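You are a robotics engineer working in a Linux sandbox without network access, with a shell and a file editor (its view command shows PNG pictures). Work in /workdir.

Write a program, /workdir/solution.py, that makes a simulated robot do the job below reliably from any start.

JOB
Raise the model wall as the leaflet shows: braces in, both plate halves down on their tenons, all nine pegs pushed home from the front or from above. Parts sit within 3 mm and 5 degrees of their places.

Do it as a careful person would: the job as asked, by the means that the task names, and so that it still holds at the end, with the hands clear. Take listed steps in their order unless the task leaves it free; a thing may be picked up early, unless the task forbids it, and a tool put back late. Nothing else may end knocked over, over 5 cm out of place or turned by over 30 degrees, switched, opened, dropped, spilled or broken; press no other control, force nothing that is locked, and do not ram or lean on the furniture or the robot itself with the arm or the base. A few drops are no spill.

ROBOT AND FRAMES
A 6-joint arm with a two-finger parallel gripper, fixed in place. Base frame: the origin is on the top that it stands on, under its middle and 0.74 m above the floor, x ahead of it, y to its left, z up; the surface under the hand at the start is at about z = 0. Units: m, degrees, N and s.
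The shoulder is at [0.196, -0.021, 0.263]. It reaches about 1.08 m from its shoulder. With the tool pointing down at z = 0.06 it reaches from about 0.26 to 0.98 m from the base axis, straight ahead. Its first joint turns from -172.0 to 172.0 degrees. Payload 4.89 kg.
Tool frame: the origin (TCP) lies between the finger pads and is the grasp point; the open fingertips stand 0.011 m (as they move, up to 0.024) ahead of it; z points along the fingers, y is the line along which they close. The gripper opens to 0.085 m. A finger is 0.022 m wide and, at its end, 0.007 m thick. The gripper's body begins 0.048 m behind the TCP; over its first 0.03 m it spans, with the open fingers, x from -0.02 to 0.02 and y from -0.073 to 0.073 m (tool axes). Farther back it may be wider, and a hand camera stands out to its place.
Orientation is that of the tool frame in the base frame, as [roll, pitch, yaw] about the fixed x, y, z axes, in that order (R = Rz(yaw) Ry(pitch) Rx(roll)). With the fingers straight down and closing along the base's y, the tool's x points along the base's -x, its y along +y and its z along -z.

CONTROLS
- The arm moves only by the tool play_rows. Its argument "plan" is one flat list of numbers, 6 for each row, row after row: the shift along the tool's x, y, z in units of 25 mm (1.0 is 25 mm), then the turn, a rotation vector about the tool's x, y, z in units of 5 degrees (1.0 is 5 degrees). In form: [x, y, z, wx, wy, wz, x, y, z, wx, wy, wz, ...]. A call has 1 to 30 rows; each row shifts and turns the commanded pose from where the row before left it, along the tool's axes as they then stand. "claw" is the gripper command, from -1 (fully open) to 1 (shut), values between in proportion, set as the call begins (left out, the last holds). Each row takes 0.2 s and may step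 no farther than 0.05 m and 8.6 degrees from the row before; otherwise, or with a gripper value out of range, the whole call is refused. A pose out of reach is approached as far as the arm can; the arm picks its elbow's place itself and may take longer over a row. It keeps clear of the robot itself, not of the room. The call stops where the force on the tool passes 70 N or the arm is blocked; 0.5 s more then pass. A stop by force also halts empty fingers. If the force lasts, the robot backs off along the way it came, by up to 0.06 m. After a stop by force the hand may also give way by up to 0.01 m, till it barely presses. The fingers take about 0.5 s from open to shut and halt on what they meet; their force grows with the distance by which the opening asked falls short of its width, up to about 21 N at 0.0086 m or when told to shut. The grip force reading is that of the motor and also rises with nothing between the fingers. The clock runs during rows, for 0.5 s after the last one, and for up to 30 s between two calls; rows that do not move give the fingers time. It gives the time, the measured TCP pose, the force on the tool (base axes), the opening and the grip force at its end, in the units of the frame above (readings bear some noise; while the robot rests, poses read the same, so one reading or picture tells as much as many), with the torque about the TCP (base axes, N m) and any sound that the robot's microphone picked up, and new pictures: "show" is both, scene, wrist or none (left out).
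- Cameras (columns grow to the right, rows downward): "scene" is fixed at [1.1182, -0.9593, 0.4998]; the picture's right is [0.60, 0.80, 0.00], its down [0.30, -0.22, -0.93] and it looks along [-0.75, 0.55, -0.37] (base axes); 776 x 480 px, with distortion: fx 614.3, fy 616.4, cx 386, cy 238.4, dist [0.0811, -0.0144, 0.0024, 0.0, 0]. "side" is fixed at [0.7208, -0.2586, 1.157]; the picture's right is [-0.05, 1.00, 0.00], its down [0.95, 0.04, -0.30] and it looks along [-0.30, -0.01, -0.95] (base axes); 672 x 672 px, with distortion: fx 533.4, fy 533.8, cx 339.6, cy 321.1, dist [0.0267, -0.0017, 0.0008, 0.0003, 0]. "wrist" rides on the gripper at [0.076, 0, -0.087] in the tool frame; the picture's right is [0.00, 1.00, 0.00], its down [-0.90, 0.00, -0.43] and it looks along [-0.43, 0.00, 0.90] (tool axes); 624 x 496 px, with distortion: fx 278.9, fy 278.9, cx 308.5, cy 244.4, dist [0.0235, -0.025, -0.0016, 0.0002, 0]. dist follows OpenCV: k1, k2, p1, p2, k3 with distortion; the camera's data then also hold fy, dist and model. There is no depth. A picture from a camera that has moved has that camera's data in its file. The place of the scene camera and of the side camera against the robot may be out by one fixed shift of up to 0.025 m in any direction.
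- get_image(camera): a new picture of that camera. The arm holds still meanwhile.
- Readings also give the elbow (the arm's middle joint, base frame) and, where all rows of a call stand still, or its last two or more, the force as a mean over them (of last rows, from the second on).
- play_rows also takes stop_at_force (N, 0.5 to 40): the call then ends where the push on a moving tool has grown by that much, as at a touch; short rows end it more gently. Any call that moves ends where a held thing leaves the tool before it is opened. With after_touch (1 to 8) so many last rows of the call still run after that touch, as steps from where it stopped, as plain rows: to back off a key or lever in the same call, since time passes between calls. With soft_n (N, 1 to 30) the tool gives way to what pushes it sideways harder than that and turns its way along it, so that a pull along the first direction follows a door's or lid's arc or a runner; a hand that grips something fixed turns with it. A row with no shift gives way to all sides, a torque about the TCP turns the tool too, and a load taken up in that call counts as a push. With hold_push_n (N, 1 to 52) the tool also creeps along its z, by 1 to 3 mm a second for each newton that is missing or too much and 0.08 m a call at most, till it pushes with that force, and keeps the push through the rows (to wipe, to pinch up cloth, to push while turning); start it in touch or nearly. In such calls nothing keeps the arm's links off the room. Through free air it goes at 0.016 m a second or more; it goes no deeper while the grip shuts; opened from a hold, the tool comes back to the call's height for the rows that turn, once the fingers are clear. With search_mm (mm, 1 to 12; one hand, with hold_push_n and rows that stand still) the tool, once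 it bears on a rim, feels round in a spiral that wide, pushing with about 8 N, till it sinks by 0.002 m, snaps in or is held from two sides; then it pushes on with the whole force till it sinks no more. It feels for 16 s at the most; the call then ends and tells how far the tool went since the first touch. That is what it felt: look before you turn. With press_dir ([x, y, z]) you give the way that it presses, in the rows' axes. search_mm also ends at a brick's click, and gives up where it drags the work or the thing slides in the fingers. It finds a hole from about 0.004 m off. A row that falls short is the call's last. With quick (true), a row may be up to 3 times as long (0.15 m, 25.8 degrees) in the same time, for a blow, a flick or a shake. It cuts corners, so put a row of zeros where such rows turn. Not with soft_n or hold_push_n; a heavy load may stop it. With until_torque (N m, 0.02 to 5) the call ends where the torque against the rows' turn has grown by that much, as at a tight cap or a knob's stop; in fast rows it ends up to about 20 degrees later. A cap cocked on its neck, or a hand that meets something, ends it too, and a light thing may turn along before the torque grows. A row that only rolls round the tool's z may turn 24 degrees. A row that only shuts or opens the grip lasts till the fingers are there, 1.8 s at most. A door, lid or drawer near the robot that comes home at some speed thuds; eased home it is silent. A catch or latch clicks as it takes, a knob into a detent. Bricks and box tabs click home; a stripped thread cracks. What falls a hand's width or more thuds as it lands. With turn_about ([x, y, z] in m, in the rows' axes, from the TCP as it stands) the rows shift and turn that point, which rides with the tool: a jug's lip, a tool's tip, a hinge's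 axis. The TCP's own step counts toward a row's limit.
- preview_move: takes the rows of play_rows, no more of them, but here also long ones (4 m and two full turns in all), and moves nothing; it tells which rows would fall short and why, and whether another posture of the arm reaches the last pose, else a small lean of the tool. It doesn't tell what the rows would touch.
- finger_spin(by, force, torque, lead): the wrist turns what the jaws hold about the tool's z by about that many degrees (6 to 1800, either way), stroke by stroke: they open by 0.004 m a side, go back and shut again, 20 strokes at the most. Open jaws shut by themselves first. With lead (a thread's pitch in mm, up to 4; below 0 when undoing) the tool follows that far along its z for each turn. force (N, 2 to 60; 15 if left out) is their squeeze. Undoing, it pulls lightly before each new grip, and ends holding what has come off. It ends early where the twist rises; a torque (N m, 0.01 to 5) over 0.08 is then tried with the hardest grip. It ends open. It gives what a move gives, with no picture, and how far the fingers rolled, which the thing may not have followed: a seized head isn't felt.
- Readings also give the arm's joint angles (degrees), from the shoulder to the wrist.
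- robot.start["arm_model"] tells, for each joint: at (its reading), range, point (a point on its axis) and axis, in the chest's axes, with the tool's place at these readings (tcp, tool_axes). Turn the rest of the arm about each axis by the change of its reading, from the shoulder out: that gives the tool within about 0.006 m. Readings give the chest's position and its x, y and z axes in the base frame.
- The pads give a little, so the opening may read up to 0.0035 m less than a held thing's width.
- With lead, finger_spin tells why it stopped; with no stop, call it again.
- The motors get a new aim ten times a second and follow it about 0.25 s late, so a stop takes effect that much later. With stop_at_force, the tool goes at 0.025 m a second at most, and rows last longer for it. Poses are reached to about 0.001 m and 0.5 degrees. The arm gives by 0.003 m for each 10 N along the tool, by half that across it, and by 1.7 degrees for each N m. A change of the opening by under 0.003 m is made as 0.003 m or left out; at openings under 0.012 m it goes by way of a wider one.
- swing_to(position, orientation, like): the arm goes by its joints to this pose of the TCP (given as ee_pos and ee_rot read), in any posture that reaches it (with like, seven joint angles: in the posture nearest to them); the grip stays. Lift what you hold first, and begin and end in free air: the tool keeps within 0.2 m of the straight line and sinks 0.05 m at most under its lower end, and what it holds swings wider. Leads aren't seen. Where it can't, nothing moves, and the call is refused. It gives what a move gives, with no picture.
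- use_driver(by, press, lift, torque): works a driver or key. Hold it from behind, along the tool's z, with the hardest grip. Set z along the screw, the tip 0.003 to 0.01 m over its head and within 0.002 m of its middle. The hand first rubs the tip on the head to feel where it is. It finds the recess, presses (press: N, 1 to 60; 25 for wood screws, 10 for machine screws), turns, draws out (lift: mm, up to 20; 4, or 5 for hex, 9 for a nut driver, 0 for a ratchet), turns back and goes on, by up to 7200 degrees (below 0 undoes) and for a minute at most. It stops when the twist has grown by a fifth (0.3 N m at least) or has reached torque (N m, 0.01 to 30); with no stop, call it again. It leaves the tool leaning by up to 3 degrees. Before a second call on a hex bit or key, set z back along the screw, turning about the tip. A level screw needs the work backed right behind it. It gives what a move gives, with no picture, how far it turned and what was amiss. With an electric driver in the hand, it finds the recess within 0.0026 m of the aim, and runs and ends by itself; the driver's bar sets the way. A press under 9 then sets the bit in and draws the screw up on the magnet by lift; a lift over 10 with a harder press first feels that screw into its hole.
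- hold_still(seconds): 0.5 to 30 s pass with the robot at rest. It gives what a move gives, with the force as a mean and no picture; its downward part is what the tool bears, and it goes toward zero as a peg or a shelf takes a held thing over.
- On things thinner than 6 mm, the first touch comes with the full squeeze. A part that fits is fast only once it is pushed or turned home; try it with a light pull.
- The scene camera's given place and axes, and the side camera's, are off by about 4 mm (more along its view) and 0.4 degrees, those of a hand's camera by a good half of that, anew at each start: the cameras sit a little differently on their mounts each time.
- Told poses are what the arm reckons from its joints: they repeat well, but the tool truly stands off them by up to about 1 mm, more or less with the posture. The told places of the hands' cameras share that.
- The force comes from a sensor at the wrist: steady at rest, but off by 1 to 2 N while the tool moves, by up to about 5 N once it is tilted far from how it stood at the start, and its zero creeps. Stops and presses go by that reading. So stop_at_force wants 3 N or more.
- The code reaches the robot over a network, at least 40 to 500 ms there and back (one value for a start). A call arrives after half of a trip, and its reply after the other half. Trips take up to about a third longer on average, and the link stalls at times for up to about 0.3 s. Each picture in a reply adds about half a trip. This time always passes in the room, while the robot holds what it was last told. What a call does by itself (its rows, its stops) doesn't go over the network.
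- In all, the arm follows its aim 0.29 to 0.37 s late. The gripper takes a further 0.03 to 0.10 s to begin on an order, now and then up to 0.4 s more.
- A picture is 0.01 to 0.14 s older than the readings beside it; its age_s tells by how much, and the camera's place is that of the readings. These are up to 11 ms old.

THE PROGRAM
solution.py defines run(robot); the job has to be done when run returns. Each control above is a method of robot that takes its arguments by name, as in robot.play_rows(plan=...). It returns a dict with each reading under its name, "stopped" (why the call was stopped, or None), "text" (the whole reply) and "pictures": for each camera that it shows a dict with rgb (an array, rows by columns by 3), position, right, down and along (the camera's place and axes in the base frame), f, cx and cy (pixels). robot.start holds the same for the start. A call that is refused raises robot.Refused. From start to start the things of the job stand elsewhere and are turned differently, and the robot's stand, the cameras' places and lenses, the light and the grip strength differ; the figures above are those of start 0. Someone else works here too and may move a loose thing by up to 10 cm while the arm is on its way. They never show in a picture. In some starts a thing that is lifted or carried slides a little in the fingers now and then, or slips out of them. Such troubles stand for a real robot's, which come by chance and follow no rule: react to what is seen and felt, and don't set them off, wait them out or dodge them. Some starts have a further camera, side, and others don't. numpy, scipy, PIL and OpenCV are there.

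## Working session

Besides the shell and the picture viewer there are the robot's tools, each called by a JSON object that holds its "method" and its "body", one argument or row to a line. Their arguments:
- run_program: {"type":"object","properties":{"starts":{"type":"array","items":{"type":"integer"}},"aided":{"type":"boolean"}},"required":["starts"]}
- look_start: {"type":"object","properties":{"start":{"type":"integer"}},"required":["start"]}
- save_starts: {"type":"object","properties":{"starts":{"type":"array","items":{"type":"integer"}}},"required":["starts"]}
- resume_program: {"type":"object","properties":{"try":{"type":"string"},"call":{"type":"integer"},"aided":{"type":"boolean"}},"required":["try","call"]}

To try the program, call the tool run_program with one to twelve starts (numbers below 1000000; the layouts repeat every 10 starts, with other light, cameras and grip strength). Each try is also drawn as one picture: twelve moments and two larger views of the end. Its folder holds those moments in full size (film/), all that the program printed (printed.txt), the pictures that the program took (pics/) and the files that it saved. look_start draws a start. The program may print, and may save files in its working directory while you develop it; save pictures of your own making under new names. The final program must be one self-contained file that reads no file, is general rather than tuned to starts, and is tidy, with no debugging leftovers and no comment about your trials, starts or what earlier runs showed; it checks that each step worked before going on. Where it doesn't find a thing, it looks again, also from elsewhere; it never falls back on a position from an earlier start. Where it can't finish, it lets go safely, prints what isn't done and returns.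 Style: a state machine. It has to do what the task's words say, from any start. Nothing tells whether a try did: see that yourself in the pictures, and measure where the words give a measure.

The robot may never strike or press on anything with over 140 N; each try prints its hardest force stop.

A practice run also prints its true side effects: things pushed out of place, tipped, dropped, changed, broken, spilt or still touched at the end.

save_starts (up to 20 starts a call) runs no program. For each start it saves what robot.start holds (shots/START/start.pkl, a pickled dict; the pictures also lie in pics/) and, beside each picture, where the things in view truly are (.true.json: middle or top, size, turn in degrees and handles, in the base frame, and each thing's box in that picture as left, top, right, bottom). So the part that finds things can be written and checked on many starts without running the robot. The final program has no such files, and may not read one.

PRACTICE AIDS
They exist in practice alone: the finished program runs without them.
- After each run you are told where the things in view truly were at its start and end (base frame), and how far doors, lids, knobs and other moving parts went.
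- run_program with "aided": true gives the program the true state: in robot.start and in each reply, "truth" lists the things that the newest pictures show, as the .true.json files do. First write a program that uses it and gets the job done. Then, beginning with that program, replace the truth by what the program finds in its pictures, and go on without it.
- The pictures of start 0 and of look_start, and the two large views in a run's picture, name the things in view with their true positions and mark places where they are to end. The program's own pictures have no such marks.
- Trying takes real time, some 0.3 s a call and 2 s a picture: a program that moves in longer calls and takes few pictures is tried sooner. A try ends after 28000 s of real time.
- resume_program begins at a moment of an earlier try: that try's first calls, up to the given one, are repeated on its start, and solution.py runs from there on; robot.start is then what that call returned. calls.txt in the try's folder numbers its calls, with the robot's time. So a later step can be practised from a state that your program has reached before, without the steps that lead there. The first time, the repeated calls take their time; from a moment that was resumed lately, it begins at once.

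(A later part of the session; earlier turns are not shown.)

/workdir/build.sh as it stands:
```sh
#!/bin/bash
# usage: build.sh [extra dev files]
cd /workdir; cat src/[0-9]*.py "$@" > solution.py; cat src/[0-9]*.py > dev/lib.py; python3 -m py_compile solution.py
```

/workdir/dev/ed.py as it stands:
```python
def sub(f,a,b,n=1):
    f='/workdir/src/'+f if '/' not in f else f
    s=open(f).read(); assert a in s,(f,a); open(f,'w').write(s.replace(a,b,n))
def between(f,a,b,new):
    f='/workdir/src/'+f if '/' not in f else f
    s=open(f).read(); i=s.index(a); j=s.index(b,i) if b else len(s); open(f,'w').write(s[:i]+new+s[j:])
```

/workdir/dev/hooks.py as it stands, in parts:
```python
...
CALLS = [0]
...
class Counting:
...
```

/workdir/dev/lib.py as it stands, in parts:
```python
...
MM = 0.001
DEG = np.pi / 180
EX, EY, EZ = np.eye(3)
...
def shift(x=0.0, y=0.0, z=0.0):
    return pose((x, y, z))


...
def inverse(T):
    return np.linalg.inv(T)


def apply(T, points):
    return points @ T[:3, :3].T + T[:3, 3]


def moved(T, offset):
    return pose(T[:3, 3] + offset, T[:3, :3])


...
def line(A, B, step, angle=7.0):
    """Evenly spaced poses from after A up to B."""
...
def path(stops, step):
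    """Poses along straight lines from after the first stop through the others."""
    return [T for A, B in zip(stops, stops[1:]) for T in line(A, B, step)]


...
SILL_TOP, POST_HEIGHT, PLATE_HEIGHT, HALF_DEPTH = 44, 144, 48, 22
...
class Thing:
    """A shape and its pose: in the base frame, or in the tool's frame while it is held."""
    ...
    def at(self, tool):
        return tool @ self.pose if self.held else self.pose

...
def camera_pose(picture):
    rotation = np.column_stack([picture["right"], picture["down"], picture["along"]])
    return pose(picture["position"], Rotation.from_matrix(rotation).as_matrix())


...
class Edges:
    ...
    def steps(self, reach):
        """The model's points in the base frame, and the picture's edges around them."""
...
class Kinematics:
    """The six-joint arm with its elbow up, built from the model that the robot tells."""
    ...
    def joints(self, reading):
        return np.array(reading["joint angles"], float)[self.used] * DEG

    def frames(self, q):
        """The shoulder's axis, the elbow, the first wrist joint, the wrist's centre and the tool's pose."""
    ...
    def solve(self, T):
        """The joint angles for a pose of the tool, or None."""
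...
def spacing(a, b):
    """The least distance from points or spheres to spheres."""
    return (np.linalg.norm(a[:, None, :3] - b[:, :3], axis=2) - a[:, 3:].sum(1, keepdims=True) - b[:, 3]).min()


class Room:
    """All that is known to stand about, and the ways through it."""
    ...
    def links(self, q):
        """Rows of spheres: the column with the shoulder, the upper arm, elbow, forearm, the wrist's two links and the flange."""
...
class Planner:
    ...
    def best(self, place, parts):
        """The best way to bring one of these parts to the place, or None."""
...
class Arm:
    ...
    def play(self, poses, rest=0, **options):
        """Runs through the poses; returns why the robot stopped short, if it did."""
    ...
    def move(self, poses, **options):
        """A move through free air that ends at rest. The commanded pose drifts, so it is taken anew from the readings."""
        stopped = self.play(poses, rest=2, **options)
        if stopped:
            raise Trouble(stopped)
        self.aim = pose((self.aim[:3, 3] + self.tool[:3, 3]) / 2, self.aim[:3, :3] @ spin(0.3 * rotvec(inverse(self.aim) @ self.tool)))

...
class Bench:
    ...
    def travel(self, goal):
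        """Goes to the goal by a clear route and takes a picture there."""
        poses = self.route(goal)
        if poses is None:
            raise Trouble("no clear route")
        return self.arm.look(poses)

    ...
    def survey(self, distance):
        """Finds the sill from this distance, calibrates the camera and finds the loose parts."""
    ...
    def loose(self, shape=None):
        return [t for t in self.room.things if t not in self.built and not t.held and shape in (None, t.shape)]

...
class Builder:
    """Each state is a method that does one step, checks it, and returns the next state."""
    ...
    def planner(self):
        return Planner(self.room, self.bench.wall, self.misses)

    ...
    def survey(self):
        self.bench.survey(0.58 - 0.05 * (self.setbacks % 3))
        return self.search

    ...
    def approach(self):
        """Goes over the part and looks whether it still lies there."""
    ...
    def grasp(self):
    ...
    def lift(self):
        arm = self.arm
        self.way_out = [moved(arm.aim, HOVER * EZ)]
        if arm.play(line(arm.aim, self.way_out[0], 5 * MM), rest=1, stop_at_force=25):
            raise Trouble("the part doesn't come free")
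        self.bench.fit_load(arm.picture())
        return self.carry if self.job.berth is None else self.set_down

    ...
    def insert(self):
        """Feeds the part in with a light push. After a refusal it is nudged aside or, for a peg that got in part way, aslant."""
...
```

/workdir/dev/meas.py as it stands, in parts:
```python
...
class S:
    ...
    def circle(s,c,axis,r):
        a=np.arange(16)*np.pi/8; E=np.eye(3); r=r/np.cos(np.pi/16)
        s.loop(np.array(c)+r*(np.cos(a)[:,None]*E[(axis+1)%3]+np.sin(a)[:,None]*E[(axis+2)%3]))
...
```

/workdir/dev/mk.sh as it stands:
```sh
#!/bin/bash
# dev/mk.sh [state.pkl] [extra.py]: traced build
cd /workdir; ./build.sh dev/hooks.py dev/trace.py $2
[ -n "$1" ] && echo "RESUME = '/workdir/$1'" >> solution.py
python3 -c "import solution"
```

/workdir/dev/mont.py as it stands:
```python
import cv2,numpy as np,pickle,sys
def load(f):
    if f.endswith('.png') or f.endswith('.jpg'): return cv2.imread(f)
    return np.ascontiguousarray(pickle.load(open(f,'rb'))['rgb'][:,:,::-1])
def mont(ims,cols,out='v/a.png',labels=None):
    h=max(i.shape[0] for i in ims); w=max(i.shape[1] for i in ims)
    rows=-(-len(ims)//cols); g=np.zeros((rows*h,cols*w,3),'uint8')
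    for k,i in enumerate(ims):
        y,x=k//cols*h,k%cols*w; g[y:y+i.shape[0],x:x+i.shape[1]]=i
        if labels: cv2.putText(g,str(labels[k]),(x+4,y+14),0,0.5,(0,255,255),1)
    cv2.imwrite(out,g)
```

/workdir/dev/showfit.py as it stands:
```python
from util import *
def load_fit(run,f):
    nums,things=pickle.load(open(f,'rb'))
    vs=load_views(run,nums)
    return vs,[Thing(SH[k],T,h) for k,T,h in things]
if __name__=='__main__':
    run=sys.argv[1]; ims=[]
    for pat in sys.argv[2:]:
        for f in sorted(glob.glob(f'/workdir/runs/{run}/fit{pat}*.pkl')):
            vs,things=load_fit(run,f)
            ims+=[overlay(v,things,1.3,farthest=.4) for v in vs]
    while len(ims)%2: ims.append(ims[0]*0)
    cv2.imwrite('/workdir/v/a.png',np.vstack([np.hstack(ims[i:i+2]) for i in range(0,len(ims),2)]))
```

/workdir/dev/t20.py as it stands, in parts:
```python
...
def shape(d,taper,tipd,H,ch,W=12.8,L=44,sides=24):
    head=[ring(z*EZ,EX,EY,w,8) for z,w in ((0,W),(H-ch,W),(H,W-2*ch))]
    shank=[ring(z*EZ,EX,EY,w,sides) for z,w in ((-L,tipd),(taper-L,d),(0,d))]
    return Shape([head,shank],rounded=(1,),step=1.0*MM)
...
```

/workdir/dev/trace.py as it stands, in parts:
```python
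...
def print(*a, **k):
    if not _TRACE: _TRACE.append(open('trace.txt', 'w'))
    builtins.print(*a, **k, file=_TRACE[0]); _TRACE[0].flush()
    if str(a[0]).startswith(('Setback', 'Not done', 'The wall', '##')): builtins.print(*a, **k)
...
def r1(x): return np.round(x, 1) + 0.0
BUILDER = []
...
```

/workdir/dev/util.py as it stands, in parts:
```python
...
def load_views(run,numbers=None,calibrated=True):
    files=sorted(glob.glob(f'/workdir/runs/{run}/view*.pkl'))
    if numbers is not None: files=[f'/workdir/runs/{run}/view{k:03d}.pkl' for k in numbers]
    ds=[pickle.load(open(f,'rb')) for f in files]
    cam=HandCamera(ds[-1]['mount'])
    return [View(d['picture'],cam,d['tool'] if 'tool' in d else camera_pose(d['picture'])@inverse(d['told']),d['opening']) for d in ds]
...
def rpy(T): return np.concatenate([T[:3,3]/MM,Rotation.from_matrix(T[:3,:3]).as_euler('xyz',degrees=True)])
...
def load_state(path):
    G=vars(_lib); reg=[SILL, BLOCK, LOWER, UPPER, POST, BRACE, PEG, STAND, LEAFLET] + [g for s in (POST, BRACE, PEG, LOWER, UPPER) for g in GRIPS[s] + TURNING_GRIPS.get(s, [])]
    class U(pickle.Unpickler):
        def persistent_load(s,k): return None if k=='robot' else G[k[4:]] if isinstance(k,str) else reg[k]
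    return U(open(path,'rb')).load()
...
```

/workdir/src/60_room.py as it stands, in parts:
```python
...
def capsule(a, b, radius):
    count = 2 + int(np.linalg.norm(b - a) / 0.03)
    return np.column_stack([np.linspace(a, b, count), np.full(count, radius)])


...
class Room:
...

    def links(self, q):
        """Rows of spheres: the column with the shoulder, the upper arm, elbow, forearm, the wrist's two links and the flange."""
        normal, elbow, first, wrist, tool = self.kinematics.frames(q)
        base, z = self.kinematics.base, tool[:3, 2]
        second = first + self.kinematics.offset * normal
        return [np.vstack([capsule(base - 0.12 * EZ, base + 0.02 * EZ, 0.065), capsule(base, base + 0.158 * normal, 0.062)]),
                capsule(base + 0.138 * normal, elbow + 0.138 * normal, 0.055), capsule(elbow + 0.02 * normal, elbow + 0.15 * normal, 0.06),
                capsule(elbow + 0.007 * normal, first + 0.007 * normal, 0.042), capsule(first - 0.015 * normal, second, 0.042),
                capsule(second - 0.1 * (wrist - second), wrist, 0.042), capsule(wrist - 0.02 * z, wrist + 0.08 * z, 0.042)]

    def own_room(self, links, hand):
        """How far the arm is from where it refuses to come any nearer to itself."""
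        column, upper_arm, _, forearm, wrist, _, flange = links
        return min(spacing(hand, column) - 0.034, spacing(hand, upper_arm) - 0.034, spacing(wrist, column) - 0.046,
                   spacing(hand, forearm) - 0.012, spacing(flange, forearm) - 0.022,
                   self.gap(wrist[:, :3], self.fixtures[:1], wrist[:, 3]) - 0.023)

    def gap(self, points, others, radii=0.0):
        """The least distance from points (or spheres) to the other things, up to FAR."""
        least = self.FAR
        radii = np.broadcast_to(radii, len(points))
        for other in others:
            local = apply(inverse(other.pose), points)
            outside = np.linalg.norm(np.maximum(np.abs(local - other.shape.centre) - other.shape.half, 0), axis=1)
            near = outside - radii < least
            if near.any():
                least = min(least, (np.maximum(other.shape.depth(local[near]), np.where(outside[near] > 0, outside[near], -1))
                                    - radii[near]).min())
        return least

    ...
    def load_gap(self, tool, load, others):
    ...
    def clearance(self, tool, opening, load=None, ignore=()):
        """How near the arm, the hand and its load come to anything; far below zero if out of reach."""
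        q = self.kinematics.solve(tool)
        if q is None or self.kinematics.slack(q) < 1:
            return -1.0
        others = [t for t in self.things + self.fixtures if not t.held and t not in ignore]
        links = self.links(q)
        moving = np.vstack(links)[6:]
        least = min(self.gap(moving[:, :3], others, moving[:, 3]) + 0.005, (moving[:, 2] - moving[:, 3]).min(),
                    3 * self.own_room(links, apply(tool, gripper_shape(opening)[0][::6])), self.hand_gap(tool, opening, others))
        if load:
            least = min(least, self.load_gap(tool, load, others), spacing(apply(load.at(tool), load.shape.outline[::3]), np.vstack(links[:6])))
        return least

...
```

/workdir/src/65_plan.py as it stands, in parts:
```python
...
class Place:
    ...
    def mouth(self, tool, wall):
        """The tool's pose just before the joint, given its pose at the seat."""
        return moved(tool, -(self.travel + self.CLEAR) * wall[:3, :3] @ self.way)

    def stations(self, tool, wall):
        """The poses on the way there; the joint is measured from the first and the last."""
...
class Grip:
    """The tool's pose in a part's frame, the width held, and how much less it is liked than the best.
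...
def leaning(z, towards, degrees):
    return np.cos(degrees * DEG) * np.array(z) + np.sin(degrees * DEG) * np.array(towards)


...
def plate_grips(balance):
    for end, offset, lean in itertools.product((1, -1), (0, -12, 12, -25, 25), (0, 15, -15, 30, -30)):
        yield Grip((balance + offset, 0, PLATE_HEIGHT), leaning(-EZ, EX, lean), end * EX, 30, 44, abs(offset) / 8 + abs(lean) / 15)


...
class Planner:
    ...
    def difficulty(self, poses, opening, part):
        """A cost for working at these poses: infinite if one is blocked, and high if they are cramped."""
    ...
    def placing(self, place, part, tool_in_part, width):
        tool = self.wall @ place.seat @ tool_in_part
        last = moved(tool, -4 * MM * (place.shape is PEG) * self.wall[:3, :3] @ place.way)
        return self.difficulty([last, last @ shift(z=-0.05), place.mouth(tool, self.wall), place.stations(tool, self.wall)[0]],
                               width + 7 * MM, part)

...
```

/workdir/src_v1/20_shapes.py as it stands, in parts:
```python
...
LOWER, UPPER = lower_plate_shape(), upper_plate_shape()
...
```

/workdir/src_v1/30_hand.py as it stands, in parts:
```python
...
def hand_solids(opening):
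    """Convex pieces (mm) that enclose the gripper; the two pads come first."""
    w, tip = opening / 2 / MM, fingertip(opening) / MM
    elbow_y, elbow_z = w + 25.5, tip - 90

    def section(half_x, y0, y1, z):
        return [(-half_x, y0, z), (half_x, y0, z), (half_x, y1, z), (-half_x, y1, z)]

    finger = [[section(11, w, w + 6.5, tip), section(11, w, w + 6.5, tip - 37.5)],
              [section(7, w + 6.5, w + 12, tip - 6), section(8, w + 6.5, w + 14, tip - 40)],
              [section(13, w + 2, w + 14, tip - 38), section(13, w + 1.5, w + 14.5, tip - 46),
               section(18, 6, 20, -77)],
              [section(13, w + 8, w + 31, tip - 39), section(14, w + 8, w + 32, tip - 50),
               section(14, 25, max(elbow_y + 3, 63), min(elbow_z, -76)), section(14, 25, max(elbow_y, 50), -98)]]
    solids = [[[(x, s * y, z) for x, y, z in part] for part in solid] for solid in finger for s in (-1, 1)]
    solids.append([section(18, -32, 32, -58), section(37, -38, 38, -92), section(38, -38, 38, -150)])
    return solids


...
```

View /workdir/v/a.png

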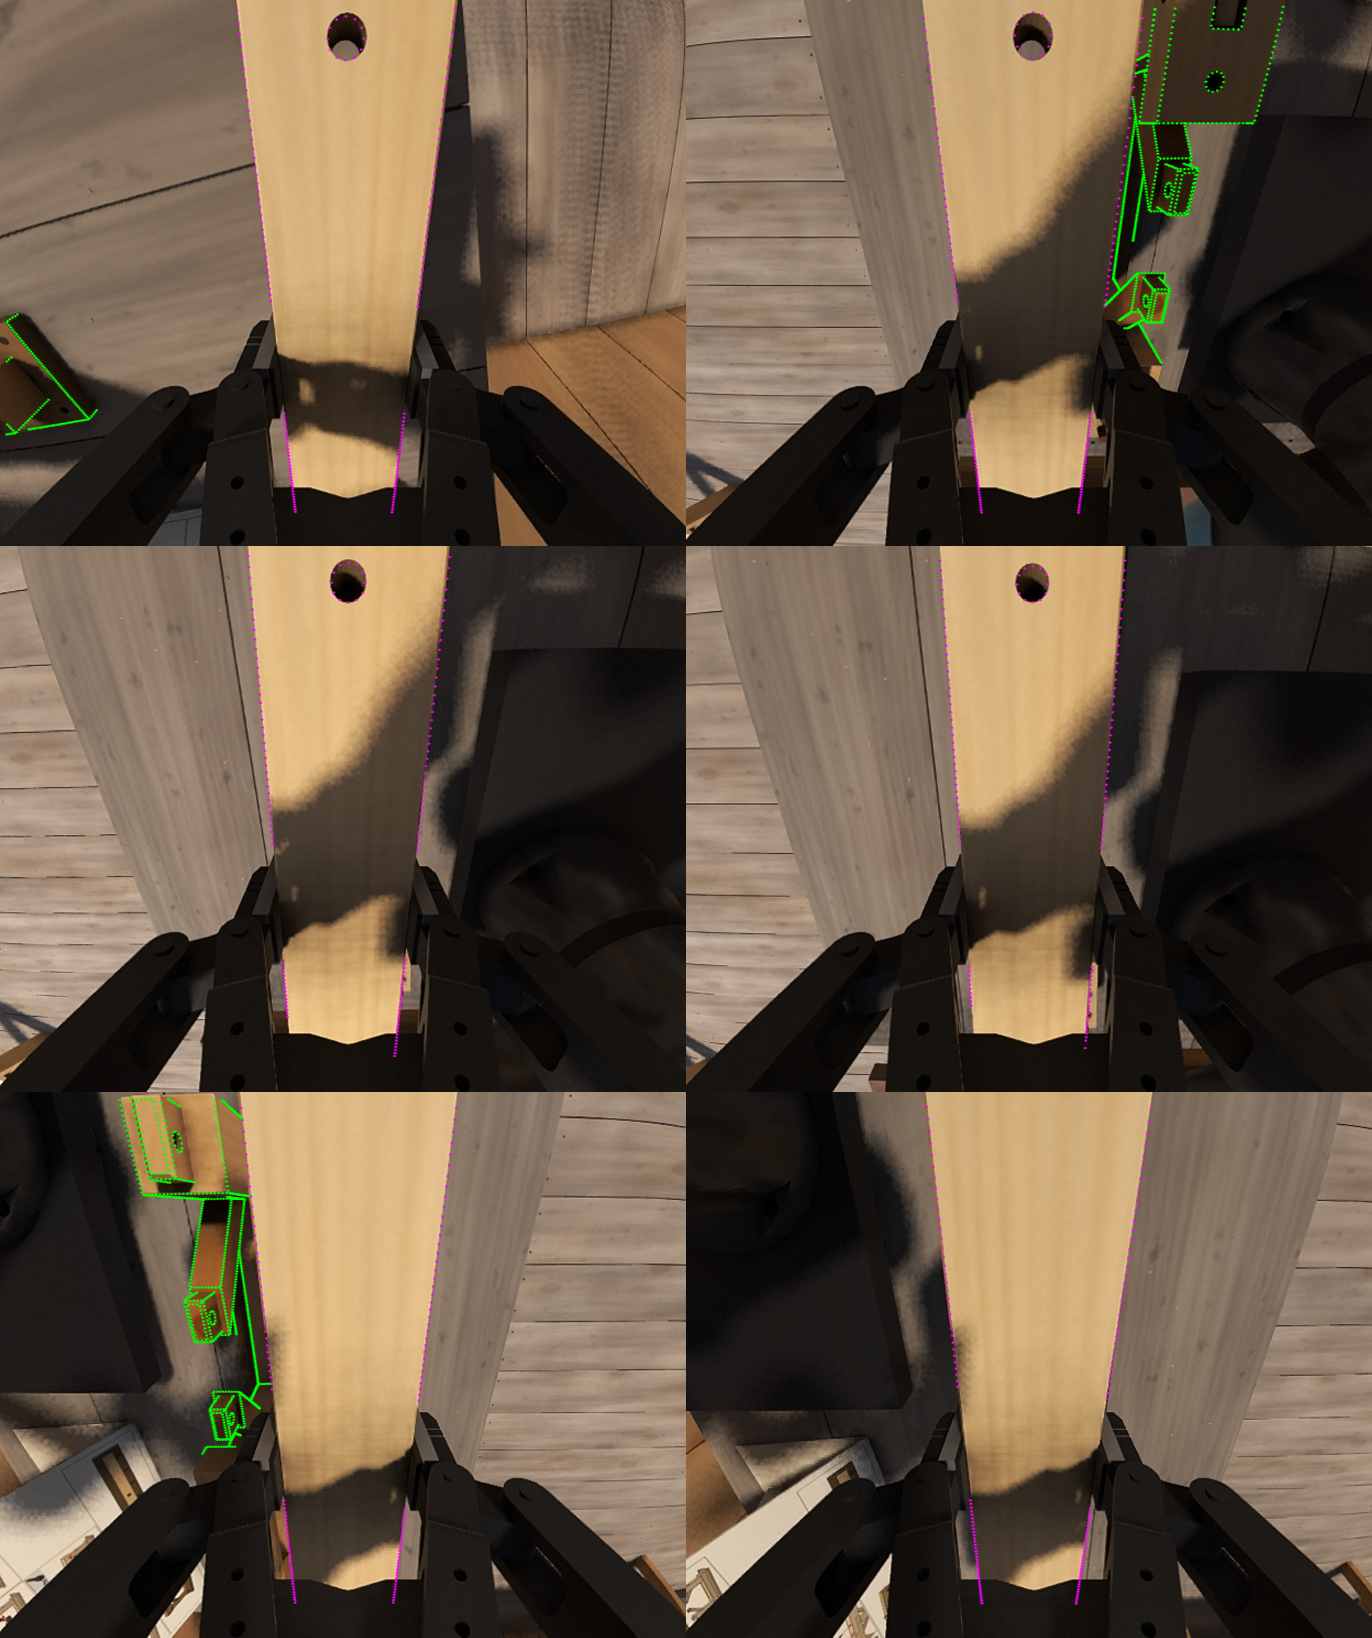

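```bash
cd /workdir && grep "held" runs/028_start30/trace.txt | awk -F'[][]' '{n=split($4,a," "); m=0; for(i=1;i<=n;i++){v=a[i]<0?-a[i]:a[i]; if(v>m)m=v}; if(m>0.9) print}' | head -40; sed -n '289,293p;387,392p' runs/028_start30/calls.txt | cut -c1-300; ls runs/028_start30 | grep -v "^fit\|^view\|^state" 
```

```text
    fit post held v[12] [ 3.1  0.1  6.1 -0.3 -1.7  0.4] s0.77 n155 
    fit post held v[13] [ 0.1  0.   0.2 -0.5 -1.3 -0.1] s0.89 n153 
    fit post held v[20] [ 0.2  0.  -0.5  0.1 -1.  -0.1] s0.99 n96 
    fit brace held v[29] [-0.3  0.3  3.8 -0.1 -0.7  0.1] s0.86 n191 
    fit brace held v[38] [ 1.3 -0.1 -1.5  0.3  0.6  0.1] s0.94 n69 
    fit upper held v[70] [0.  0.1 0.1 0.  2.  0.4] s0.71 n137 
    fit upper held v[70] [0.1 0.1 0.  0.  1.9 0.4] s0.68 n139 
    fit upper held v[70] [-0.   0.1  0.1  0.   1.9  0.4] s0.69 n141 
    fit upper held v[71] [ 0.  -0.  -0.   0.   4.5  0.1] s0.51 n165 
    fit upper held v[71] [ 6.7  0.  -0.7  0.1  4.6  0.1] s0.58 n168 
    fit upper held v[71] [ 5.4  0.  -0.6  0.   4.5  0.1] s0.58 n167 
    fit upper held v[73] [ 2.9 -0.1 -0.2  0.  -1.  -0.2] s0.56 n162 
    fit upper held v[73] [ 3.1 -0.1 -0.2 -0.  -1.  -0.2] s0.57 n162 
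    fit upper held v[73] [ 3.1 -0.1 -0.2 -0.  -1.  -0.2] s0.57 n162 
    fit upper held v[75] [ 2.6  0.  -0.2  0.  -0.9 -0.1] s0.58 n161 
    fit upper held v[75] [ 2.8 -0.  -0.3  0.  -0.9 -0.1] s0.58 n159 
    fit upper held v[75] [ 2.9 -0.  -0.3  0.  -0.9 -0.1] s0.57 n159 
    fit upper held v[77] [ 2.2  0.  -0.1 -0.  -0.9 -0.1] s0.54 n155 
    fit upper held v[77] [ 2.4  0.  -0.2 -0.  -0.9 -0.1] s0.55 n155 
    fit upper held v[77] [ 2.4  0.  -0.2 -0.  -0.9 -0.1] s0.55 n155 
    fit upper held v[87] [-0.1 -0.2  0.3 -0.  -4.1  0.4] s0.72 n128 
    fit upper held v[87] [ 0.5 -0.2  0.3  0.1 -4.1  0.4] s0.73 n128 
    fit upper held v[87] [-0.  -0.2  0.3  0.2 -4.1  0.4] s0.71 n128 
    fit upper held v[88] [ 0.3  0.   0.2  0.  -4.  -0.2] s0.75 n118 
    fit peg held v[95] [ 0.4  0.   1.2  0.2 -0.4  0.3] s0.94 n173 
    fit peg held v[97] [ 0.1  0.1 -0.1 -0.2  1.  -0.5] s0.96 n84 
    fit peg held v[116] [ 1.3  0.3 -1.8  1.3 -0.5  0. ] s0.95 n169 
    fit peg held v[128] [ 1.4  0.2 -1.  -0.  -0.4 -0.1] s0.93 n172 
    fit peg held v[154] [ 0.7  0.1 -1.5  0.2 -0.   0.6] s0.83 n166 
    fit peg held v[160] [ 0.4  0.1 -1.   0.3 -0.4  0.4] s0.81 n168 
    fit peg held v[161] [ 1.1  0.1 -1.1 -0.1 -0.9  0. ] s0.81 n168 
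    fit peg held v[163] [-1.7  0.   1.6  0.   3.6 -0.1] s0.58 n51 
    fit peg held v[163] [-2.7  0.   2.8  0.   3.6 -0.1] s0.58 n51 
    fit peg held v[166] [ 0.8  0.2 -1.1  0.2 -0.4  0.3] s0.83 n167 
289 563.4 s get_image
290 564.4 s preview_move
291 570.2 s play_rows
292 575.3 s play_rows
293 577.1 s play_rows
387 729.8 s get_image
388 730.9 s preview_move
389 737.7 s play_rows
390 740.4 s play_rows
391 745.5 s play_rows
392 747.5 s play_rows
calls.txt
film
film.png
pics
printed.txt
solution.py
trace.txt
```

```bash
cd /workdir && export OMP_NUM_THREADS=1 OPENBLAS_NUM_THREADS=1 && python3 - <<'E'
import sys; sys.path.insert(0,'dev')
from util import *
# raw widths of the held plate at several rows
for n in (68,69,70,71,72,85,86,87,88,89,90):
    v=load_views('028_start30',[n])[0]
    out=[]
    for row in (10,100,200):
        p=v.image[row-2:row+3].mean(0)
        g=np.linalg.norm(p[2:]-p[:-2],axis=1)
        l=200+g[200:260].argmax()+1; r=370+g[370:430].argmax()+1
        out.append((l,r))
    print(n,out, rpy(v.tool).round(1))
E
```

```text
68 [(np.int64(216), np.int64(414)), (np.int64(227), np.int64(403)), (np.int64(239), np.int64(390))] [ 292.5 -760.8   99.   179.8    0.1  165.4]
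69 [(np.int64(219), np.int64(414)), (np.int64(227), np.int64(403)), (np.int64(239), np.int64(390))] [ 349.1 -132.1  279.6  179.9    0.7   89.7]
70 [(np.int64(219), np.int64(422)), (np.int64(229), np.int64(409)), (np.int64(238), np.int64(394))] [ 269.8 -133.1  255.1  179.9   -0.2   89.3]
71 [(np.int64(209), np.int64(407)), (np.int64(222), np.int64(419)), (np.int64(234), np.int64(399))] [ 269.3 -130.7  242.1  179.7    1.9   89.9]
72 [(np.int64(210), np.int64(399)), (np.int64(222), np.int64(418)), (np.int64(254), np.int64(399))] [ 268.2 -135.9  253.6  179.4    6.5   91. ]
85 [(np.int64(216), np.int64(420)), (np.int64(226), np.int64(427)), (np.int64(238), np.int64(389))] [ 305.6 -763.3   99.2  180.     0.3  -14.4]
86 [(np.int64(216), np.int64(412)), (np.int64(226), np.int64(401)), (np.int64(238), np.int64(395))] [ 349.3 -132.7  279.3  179.9    0.2  -89.9]
87 [(np.int64(201), np.int64(407)), (np.int64(214), np.int64(397)), (np.int64(230), np.int64(389))] [ 269.7 -131.1  255.2  180.     1.   -91.2]
88 [(np.int64(231), np.int64(398)), (np.int64(237), np.int64(391)), (np.int64(226), np.int64(383))] [ 268.8 -130.2  241.1 -179.6   -3.5  -89.9]
89 [(np.int64(231), np.int64(397)), (np.int64(237), np.int64(391)), (np.int64(229), np.int64(428))] [ 268.8 -129.6  254.7 -179.9   -7.7  -89.8]
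90 [(np.int64(231), np.int64(397)), (np.int64(237), np.int64(391)), (np.int64(223), np.int64(382))] [ 269.1 -129.1  228.1 -179.8   -7.7  -90.3]
```

```bash
cd /workdir && export OMP_NUM_THREADS=1 OPENBLAS_NUM_THREADS=1 && ls runs/028_start30/state*.pkl | tr '\n' ' '; python3 - <<'E'
import sys; sys.path.insert(0,'dev')
from util import *
from showfit import load_fit
b=load_state('runs/028_start30/state0376.pkl')
room=b.room; K=room.kinematics
print(K.base,K.offset,K.upper_arm,K.forearm,K.hand,K.wrist_link)
for n in (69,70,71,86,87,88,90):
    vs,things=load_fit('028_start30','runs/028_start30/fit%03d_x.pkl'%n)
    v=[x for x in vs][-1]; load=[t for t in things if t.held][0]
    q=K.solve(v.tool); L=room.links(q)
    pts=apply(load.at(v.tool),load.shape.outline)
    print(n,np.round(q/DEG),[round(spacing(pts,l)*1e3,1) for l in L], rpy(inverse(b.bench.wall)@load.at(v.tool)).round(1))
E
```

```text
runs/028_start30/state0021.pkl runs/028_start30/state0053.pkl runs/028_start30/state0081.pkl runs/028_start30/state0112.pkl runs/028_start30/state0142.pkl runs/028_start30/state0173.pkl runs/028_start30/state0176.pkl runs/028_start30/state0182.pkl runs/028_start30/state0209.pkl runs/028_start30/state0239.pkl runs/028_start30/state0278.pkl runs/028_start30/state0370.pkl runs/028_start30/state0376.pkl runs/028_start30/state0431.pkl runs/028_start30/state0468.pkl runs/028_start30/state0504.pkl runs/028_start30/state0541.pkl runs/028_start30/state0555.pkl runs/028_start30/state0593.pkl runs/028_start30/state0611.pkl runs/028_start30/state0651.pkl runs/028_start30/state0667.pkl runs/028_start30/state0708.pkl runs/028_start30/state0751.pkl runs/028_start30/state0795.pkl runs/028_start30/state0833.pkl runs/028_start30/state0881.pkl runs/028_start30/state0916.pkl runs/028_start30/state0932.pkl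 runs/028_start30/state0950.pkl runs/028_start30/state0985.pkl runs/028_start30/state0987.pkl [ 0.06  -0.     0.263] 0.133994386784681 0.4250546286769624 0.39194153862622216 0.24209811999999997 0.10005912515934921
69 [-49. -26. 134. 109.  90.  41.] [np.float64(115.6), np.float64(129.2), np.float64(449.2), np.float64(229.6), np.float64(196.3), np.float64(191.9), np.float64(113.2)] [ -0.8 -78.1 242.   -0.    1.   -0.4]
70 [-65. -40. 143. 103.  90.  25.] [np.float64(15.2), np.float64(29.2), np.float64(413.9), np.float64(228.2), np.float64(190.2), np.float64(190.0), np.float64(113.2)] [ -0.2   2.8 211.    0.   -1.8  -1.2]
71 [-64. -41. 146. 107.  91.  26.] [np.float64(12.2), np.float64(26.4), np.float64(417.1), np.float64(223.5), np.float64(181.8), np.float64(181.4), np.float64(112.2)] [  8.5   2.  193.1  -0.1  -4.2  -0.7]
86 [ -50.  -25.  134.  108.   90. -140.] [np.float64(113.5), np.float64(127.1), np.float64(445.2), np.float64(229.9), np.float64(195.8), np.float64(191.6), np.float64(112.9)] [ -1.  -78.8 240.3  -0.    0.2   0.1]
87 [ -65.  -40.  143.  103.   90. -154.] [np.float64(13.6), np.float64(28.0), np.float64(408.4), np.float64(227.0), np.float64(186.6), np.float64(186.5), np.float64(112.9)] [  3.6   4.2 205.   -0.1  -4.6  -1.6]
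88 [ -64.  -42.  147.  109.   91. -154.] [np.float64(17.0), np.float64(29.3), np.float64(423.3), np.float64(220.7), np.float64(178.9), np.float64(178.2), np.float64(111.9)] [  2.9   1.4 191.9  -0.5  -4.1  -0. ]
90 [ -61.  -42.  150.  115.   94. -150.] [np.float64(28.5), np.float64(39.7), np.float64(444.9), np.float64(217.8), np.float64(179.7), np.float64(179.3), np.float64(111.8)] [  0.1   2.2 188.3  -0.4   0.1  -0.4]
```

```bash
cd /workdir && ls runs/028_start30/film; ls runs/028_start30/pics | head; ls runs
```

```text
00_0s.png
01_66s.png
02_106s.png
03_175s.png
04_278s.png
05_431s.png
06_590s.png
07_806s.png
08_994s.png
09_1230s.png
10_1441s.png
11_1747s.png
000_scene.json
000_scene.png
000_side.json
000_side.png
000_wrist.json
000_wrist.png
003_wrist.json
003_wrist.png
006_wrist.json
006_wrist.png
002_start0
003_start0
004_start0
005_start0
006_start0
007_start0
007_start4
008_start1
008_start2
008_start3
008_start5
008_start6
008_start7
008_start8
008_start9
009_start1
010_start1
011_start1
012_start1
013_start1
014_start1
015_start1
016_start1
017_start1
018_start1
019_start1
019_start4
020_start1
021_start1
022_start1
023_start21
023_start24
024_start24
025_start24
026_start24
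027_start24
028_start30
028_start34
```

View /workdir/runs/028_start30/film/06_590s.png

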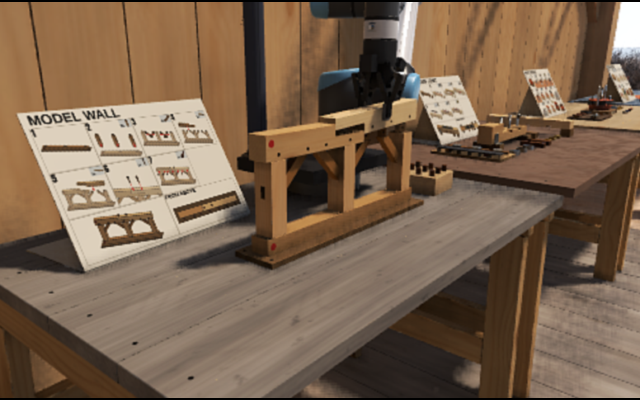

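View /workdir/runs/028_start30/pics/000_side.png

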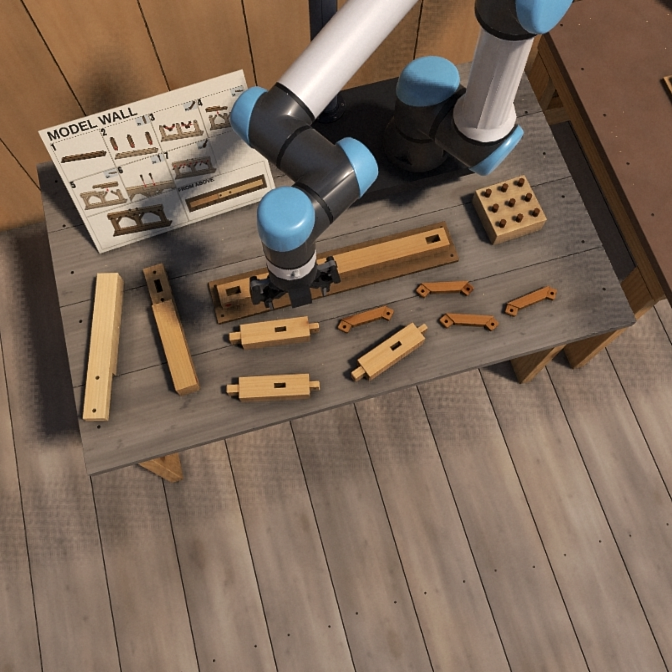

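```bash
cd /workdir && export OMP_NUM_THREADS=1 OPENBLAS_NUM_THREADS=1 && python3 - <<'E'
import sys; sys.path.insert(0,'dev')
from util import *
s=pickle.load(open('shots/0/start.pkl','rb'))
K=Kinematics(s); room=Room(K); q=K.joints(s); print(q/DEG)
ims=[]
for name in ('side','scene'):
    p=s['pictures'][name]; T=camera_pose(p); im=np.ascontiguousarray(p['rgb'][:,:,::-1])
    def proj(P):
        l=apply(inverse(T),P); x,y=l[:,0]/l[:,2],l[:,1]/l[:,2]; k1,k2,p1,p2,k3=p['dist']; r=x*x+y*y; g=1+r*(k1+r*k2)
        return np.stack([p['f']*x*g+p['cx'],p['fy']*y*g+p['cy']],1), l[:,2]
    c=proj(K.base[None])[0][0].astype(int); h=110; sc=3
    x0,y0=max(c[0]-h+20,0),max(c[1]-h,0)
    im=cv2.resize(im[y0:y0+2*h,x0:x0+2*h],None,fx=sc,fy=sc,interpolation=cv2.INTER_CUBIC)
    L=room.links(q)
    for S in np.vstack([L[0][[0,4,-1]],L[1][:3]]):
        u,d=proj(S[None,:3]); u=(u[0]-(x0,y0))*sc
        cv2.circle(im,tuple(int(a) for a in u),int(S[3]/d[0]*p['f']*sc),(0,255,0),1,cv2.LINE_AA)
    ims.append(cv2.resize(im,(660,660)))
cv2.imwrite('v/a.png',np.hstack(ims))
E
```

```text
[-98.8   0.3 119.2 119.6  90.  -98.7]
```

View /workdir/v/a.png

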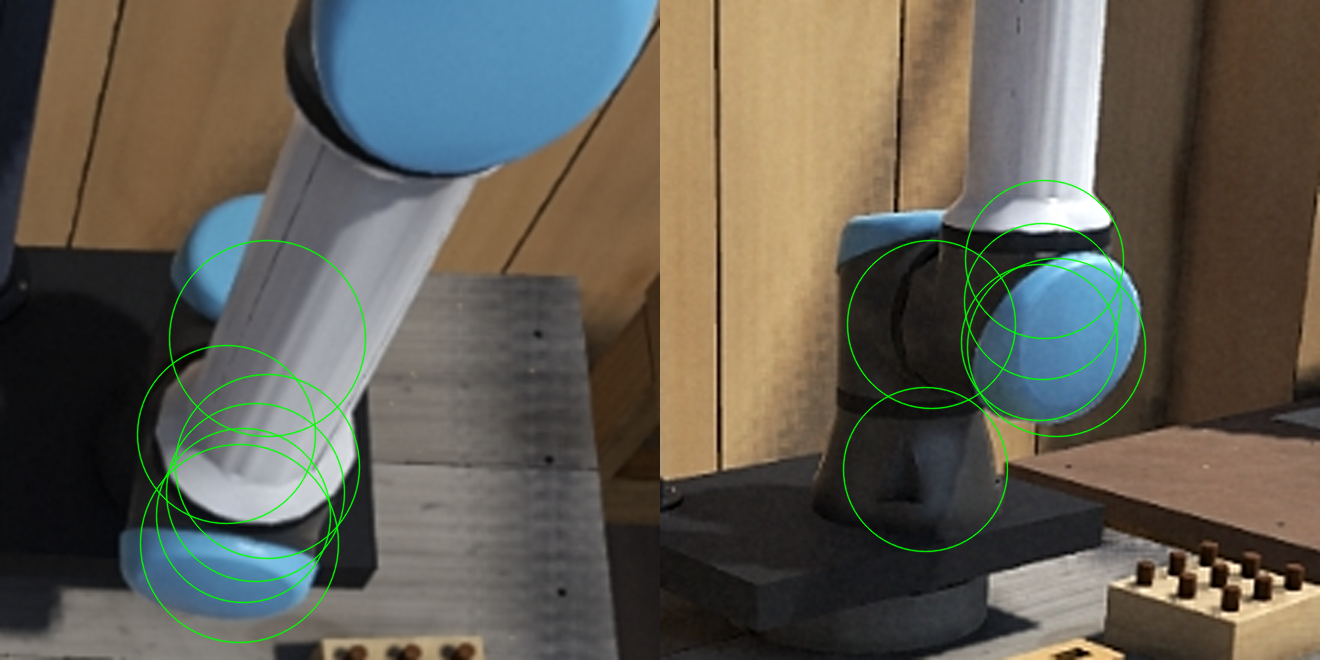

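```bash
cd /workdir && cat > dev/probe.py <<'E'

def run(robot):
    t0 = time.time()
    robot = Counting(robot)
    b = Builder(robot); BUILDER[:] = [b]
    b.survey()
    builtins.print('survey real', time.time() - t0, 'robot', b.arm.reply['t'])
    place = b.place = b.steps[3][0]
    b.job = b.planner.best(place, b.bench.loose(UPPER))
    b.approach(); b.grasp(); b.lift()
    arm, W = b.arm, b.bench.wall
    tool = W @ place.seat @ inverse(b.room.held.pose)
    b.bench.travel(moved(tool, 0.05 * EZ - 0.078 * W[:3, 1]))
    for dx, dz in ((0, 42), (0, 27), (0, 10), (0, 0), (-10, 27), (12, 27), (0, -20), (0, 70)):
        start = moved(tool, dz * MM * EZ + dx * MM * W[:3, 0] - 0.025 * W[:3, 1])
        arm.move(line(arm.aim, start, 0.01))
        f0, m0 = arm.force, arm.moment
        for k in range(1, 22):
            arm.play([moved(start, 2 * k * MM * W[:3, 1])], rest=1)
            if np.linalg.norm(arm.moment - m0) > 0.12: break
        q = arm.kinematics.joints(arm.reply); L = b.room.links(q)
        pts = apply(b.room.held.at(arm.tool), UPPER.outline)
        builtins.print(dx, dz, 'Y', r1((inverse(W) @ b.room.held.at(arm.tool))[:3, 3] / MM), 'F', r1(arm.force - f0), 'M', np.round(arm.moment - m0, 2), 'q', r1(q / DEG)[:2], 'model gap', r1(spacing(pts, L[0]) / MM), r1(spacing(pts, L[1]) / MM))
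        arm.move(line(arm.aim, start, 0.01))
    builtins.print(CALLS[0], 'calls', time.time() - t0, 'real', arm.reply['t'], 'robot')
E
dev/mk.sh "" dev/probe.py
```

```text
(no output)
```

{"method": "run_program", "body": {
  "starts": [0],
  "aided": true
}}

```text
start 0: the program ran to its end; ended at 228 s after 122 calls; force stops 0; side effects: wm plate1 is still touched; picture: runs/029_start0/film.png
truly, at the start (base frame, m): model post middle [0.494, -0.444, 0.02], turned 77.0 degrees; model post middle [0.378, -0.414, 0.02], turned 82.0 degrees; model post middle [0.486, -0.189, 0.02], turned 109.0 degrees; knee brace middle [0.399, -0.215, 0.009], turned 92.0 degrees; knee brace middle [0.379, -0.029, 0.009], turned 77.0 degrees; knee brace middle [0.466, -0.003, 0.009], turned 70.0 degrees; knee brace middle [0.457, 0.142, 0.009], turned 98.0 degrees; lower plate half middle [0.303, -0.624, 0.024], turned -176.0 degrees; upper plate half middle [0.31, -0.766, 0.024], turned 165.0 degrees; headed peg middle [0.282, 0.13, 0.037], turned 94.0 degrees; headed peg middle [0.242, 0.127, 0.037], turned 94.0 degrees; headed peg middle [0.202, 0.125, 0.037], turned 94.0 degrees; headed peg middle [0.28, 0.17, 0.037], turned 94.0 degrees; headed peg middle [0.24, 0.167, 0.037], turned 94.0 degrees; headed peg middle [0.2, 0.165, 0.037], turned 94.0 degrees; headed peg middle [0.277, 0.21, 0.037], turned 94.0 degrees
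truly, at the end (base frame, m): model post middle [0.494, -0.444, 0.02], turned 77.0 degrees; model post middle [0.378, -0.414, 0.02], turned 82.0 degrees; model post middle [0.486, -0.189, 0.02], turned 109.0 degrees; knee brace middle [0.399, -0.215, 0.009], turned 92.0 degrees; knee brace middle [0.379, -0.029, 0.009], turned 77.0 degrees; knee brace middle [0.466, -0.003, 0.009], turned 70.0 degrees; knee brace middle [0.457, 0.142, 0.009], turned 98.0 degrees; lower plate half middle [0.303, -0.624, 0.024], turned -176.0 degrees; upper plate half middle [0.295, -0.15, 0.278], turned 90.0 degrees; headed peg middle [0.282, 0.13, 0.037], turned 94.0 degrees; headed peg middle [0.242, 0.127, 0.037], turned 94.0 degrees; headed peg middle [0.202, 0.125, 0.037], turned 94.0 degrees; headed peg middle [0.28, 0.17, 0.037], turned 94.0 degrees; headed peg middle [0.24, 0.167, 0.037], turned 94.0 degrees; headed peg middle [0.2, 0.165, 0.037], turned 94.0 degrees; headed peg middle [0.277, 0.21, 0.037], turned 94.0 degrees
survey real 44.89228796958923 robot 50.2
0 42 Y [ -0.9  -0.2 229.7] F [ 2.  -3.2  0.4] M [-0.02  0.01 -0.18] q [-65.  -40.8] model gap 15.7 29.6
0 27 Y [ -0.8  -7.4 215.2] F [ 0.4 -0.8 -0.3] M [0.11 0.05 0.01] q [-63.1 -38.7] model gap 22.9 36.4
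0 10 Y [ -1.7   1.7 198.8] F [ 3.  -3.2 -0.5] M [-0.05  0.09 -0.28] q [-65.1 -39.4] model gap 15.9 29.0
0 0 Y [  0.  -14.6 187.4] F [ 0.8 -0.4  0.1] M [ 0.07  0.12 -0.03] q [-61.6 -35.1] model gap 36.4 50.3
-10 27 Y [-11.3   3.  215.9] F [ 3.1 -6.  -0.4] M [-0.02  0.07 -0.23] q [-66.5 -39.3] model gap 16.9 29.1
12 27 Y [ 11.9 -14.4 214. ] F [-0.3 -0.7 -0.6] M [ 0.11 -0.06  0.01] q [-60.  -38.5] model gap 28.3 43.4
0 -20 Y [  0.1 -13.4 167.6] F [ 1.1 -0.4 -0.7] M [ 0.06  0.15 -0.03] q [-62.  -33.6] model gap 41.0 54.1
0 70 Y [ -0.1  -1.3 259.1] F [ 1.5 -2.6  1.4] M [-0.03 -0.07 -0.14] q [-64.3 -41.8] model gap 16.0 29.4
122 calls 189.07353973388672 real 227.8 robot
```

```bash
cd /workdir && export OMP_NUM_THREADS=1 OPENBLAS_NUM_THREADS=1 && cat dev/t3.py && python3 - <<'E'
import sys; sys.path.insert(0,'dev')
from ed import *
between('60_room.py','    def links(self, q):','    def gap(self','''    def links(self, q):
        """Rows of spheres: the column, the upper arm, the elbow, the forearm, the wrist's two links and the flange."""
        normal, elbow, first, wrist, tool = self.kinematics.frames(q)
        base, z = self.kinematics.base, tool[:3, 2]
        second = first + self.kinematics.offset * normal
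        return [capsule(base - 0.12 * EZ, base + 0.02 * EZ, 0.09), capsule(base + 0.138 * normal, elbow + 0.138 * normal, 0.084),
                capsule(elbow + 0.02 * normal, elbow + 0.15 * normal, 0.07), capsule(elbow + 0.007 * normal, first + 0.007 * normal, 0.049),
                capsule(first - 0.015 * normal, second, 0.054), capsule(second - 0.1 * (wrist - second), wrist, 0.054),
                capsule(wrist - 0.02 * z, wrist + 0.08 * z, 0.05)]

    def own_room(self, links, hand):
        """How far the arm is from where it refuses to come any nearer to itself."""
        column, upper_arm, _, forearm, wrist, _, flange = links
        return min(spacing(hand, np.vstack([column, upper_arm, forearm])), spacing(wrist, column), spacing(flange, forearm),
                   self.gap(wrist[:, :3], self.fixtures[:1], wrist[:, 3] + 3 * MM)) - 8 * MM

    def load_room(self, tool, load):
        """How far a held part stays from the arm."""
        links = self.links(self.kinematics.solve(tool))
        return spacing(apply(load.at(tool), load.shape.outline[::3]), np.vstack(links[:6]))

''')
sub('60_room.py','''        moving = np.vstack(links)[6:]
        least = min(self.gap(moving[:, :3], others, moving[:, 3]) + 0.005, (moving[:, 2] - moving[:, 3]).min(),''','''        moving = np.vstack(links[1:])
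        least = min(self.gap(moving[:, :3], others, moving[:, 3]), (moving[:, 2] - moving[:, 3]).min(),''')
sub('60_room.py','''            least = min(least, self.load_gap(tool, load, others), spacing(apply(load.at(tool), load.shape.outline[::3]), np.vstack(links[:6])))''','''            least = min(least, self.load_gap(tool, load, others), self.load_room(tool, load))''')
sub('65_plan.py','''        return self.difficulty([last, last @ shift(z=-0.05), place.mouth(tool, self.wall), place.stations(tool, self.wall)[0]],
                               width + 7 * MM, part)''','''        way_in = [last, place.mouth(tool, self.wall), place.stations(tool, self.wall)[0]]
        cost = self.difficulty(way_in + [last @ shift(z=-0.05)], width + 7 * MM, part)
        load = Thing(place.shape, inverse(tool_in_part), held=True)
        return cost if cost < np.inf and min(self.room.load_room(T, load) for T in way_in) > 0.012 else np.inf''')
sub('65_plan.py','''        yield Grip((balance + offset, 0, PLATE_HEIGHT), leaning(-EZ, EX, lean), end * EX, 30, 44, abs(offset) / 8 + abs(lean) / 15)''',
'''        # Only the lap shows the camera how far a plate has slid along.
        blind = end * balance > 0 or end * lean < 0
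        yield Grip((balance + offset, 0, PLATE_HEIGHT), leaning(-EZ, EX, lean), end * EX, 30, 44, abs(offset) / 8 + abs(lean) / 30 + 3 * blind)''')
sub('30_hand.py','section(18, -32, 32, -58)','section(18, -32, 32, -54)')
E
./build.sh; timeout 550 python3 dev/t3.py 0 1 4 5
```

```text
from util import *
s=pickle.load(open('shots/0/start.pkl','rb')); K=Kinematics(s)
L=pickle.load(open('dev/layouts.pkl','rb'))
for lay in map(int,sys.argv[1:]):
    room=Room(K); room.things=[Thing(SH[k],T) for k,T in L[lay]]; W=room.things[0].pose; B=room.things[1].pose
    room.things+=[Thing(PEG,B@shift(i*.04,j*.04,.05)) for i in(-1,0,1) for j in (-1,0,1)]
    room.fixtures.append(Thing(LEAFLET,W)); pl=Planner(room,W,collections.Counter())
    used=[]; out=[]; t0=time.time(); P=sum(leaflet(),[])
    while P:
        p=P[0]; parts=[t for t in room.things if t.shape is p.shape and t not in used]
        h=pl.first([x for x in P if x.shape is POST],parts) if p.shape is POST else pl.best(p,parts)
        if not h: out.append(p.name+' NONE'); P.remove(p); continue
        p=h.place; P.remove(p); used.append(h.part); T=W@p.seat@h.symmetry@h.grip.pose; G=h.part.pose@h.grip.pose; Tw=inverse(W)@T
        out.append(f"{p.name.replace("the ","")[:2]}{p.name[-1]} {h.cost:.1f}"+(f" s{K.slack(K.solve(G)):.0f}/{K.slack(K.solve(T)):.0f} z{np.round(Tw[:3,2]*10).astype(int).tolist()}".replace(', ',',') if p.shape is POST else ''))
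        h.part.pose=W@p.seat
    print('layout',lay,round(time.time()-t0),' | '.join(out))
layout 0 18 mit 4.0 s30/2 z[7,0,-7] | let 2.2 s26/23 z[-6,0,-8] | rit 2.1 s45/6 z[-9,0,-5] | br1 0.9 | br2 0.9 | br3 1.0 | br4 1.4 | the lower plate half NONE | the upper plate half NONE | pe1 1.2 | pe2 1.2 | pe3 1.5 | pe4 1.3 | pe5 1.5 | pe6 1.5 | pe7 2.0 | pe8 2.0 | pe9 2.3
layout 1 21 rit 0.5 s32/15 z[7,0,-7] | let 1.0 s32/26 z[-7,0,-7] | mit 2.6 s35/8 z[6,0,-8] | br1 0.8 | br2 0.8 | br3 0.9 | br4 0.9 | lof 0.0 | upf 0.2 | pe1 0.8 | pe2 0.9 | pe3 1.5 | pe4 1.0 | pe5 1.3 | pe6 1.4 | pe7 1.4 | pe8 1.5 | pe9 2.2
layout 4 18 let 0.7 s27/23 z[-7,0,-7] | mit 1.9 s32/10 z[-9,0,-5] | rit 0.5 s32/18 z[7,0,-7] | br1 0.7 | br2 0.8 | br3 0.9 | br4 1.3 | lof 0.0 | upf 0.2 | pe1 0.6 | pe2 0.7 | pe3 0.8 | pe4 0.7 | pe5 0.8 | pe6 0.8 | pe7 0.8 | pe8 0.9 | pe9 1.3
layout 5 17 let 0.7 s36/13 z[-7,0,-7] | mit 1.8 s33/6 z[-8,0,-6] | rit 0.2 s31/28 z[-7,0,-7] | br1 0.5 | br2 0.7 | br3 0.8 | br4 0.9 | lof 0.0 | upf 0.6 | pe1 0.7 | pe2 0.8 | pe3 0.8 | pe4 0.8 | pe5 0.9 | pe6 0.9 | pe7 1.3 | pe8 1.3 | pe9 1.4
```

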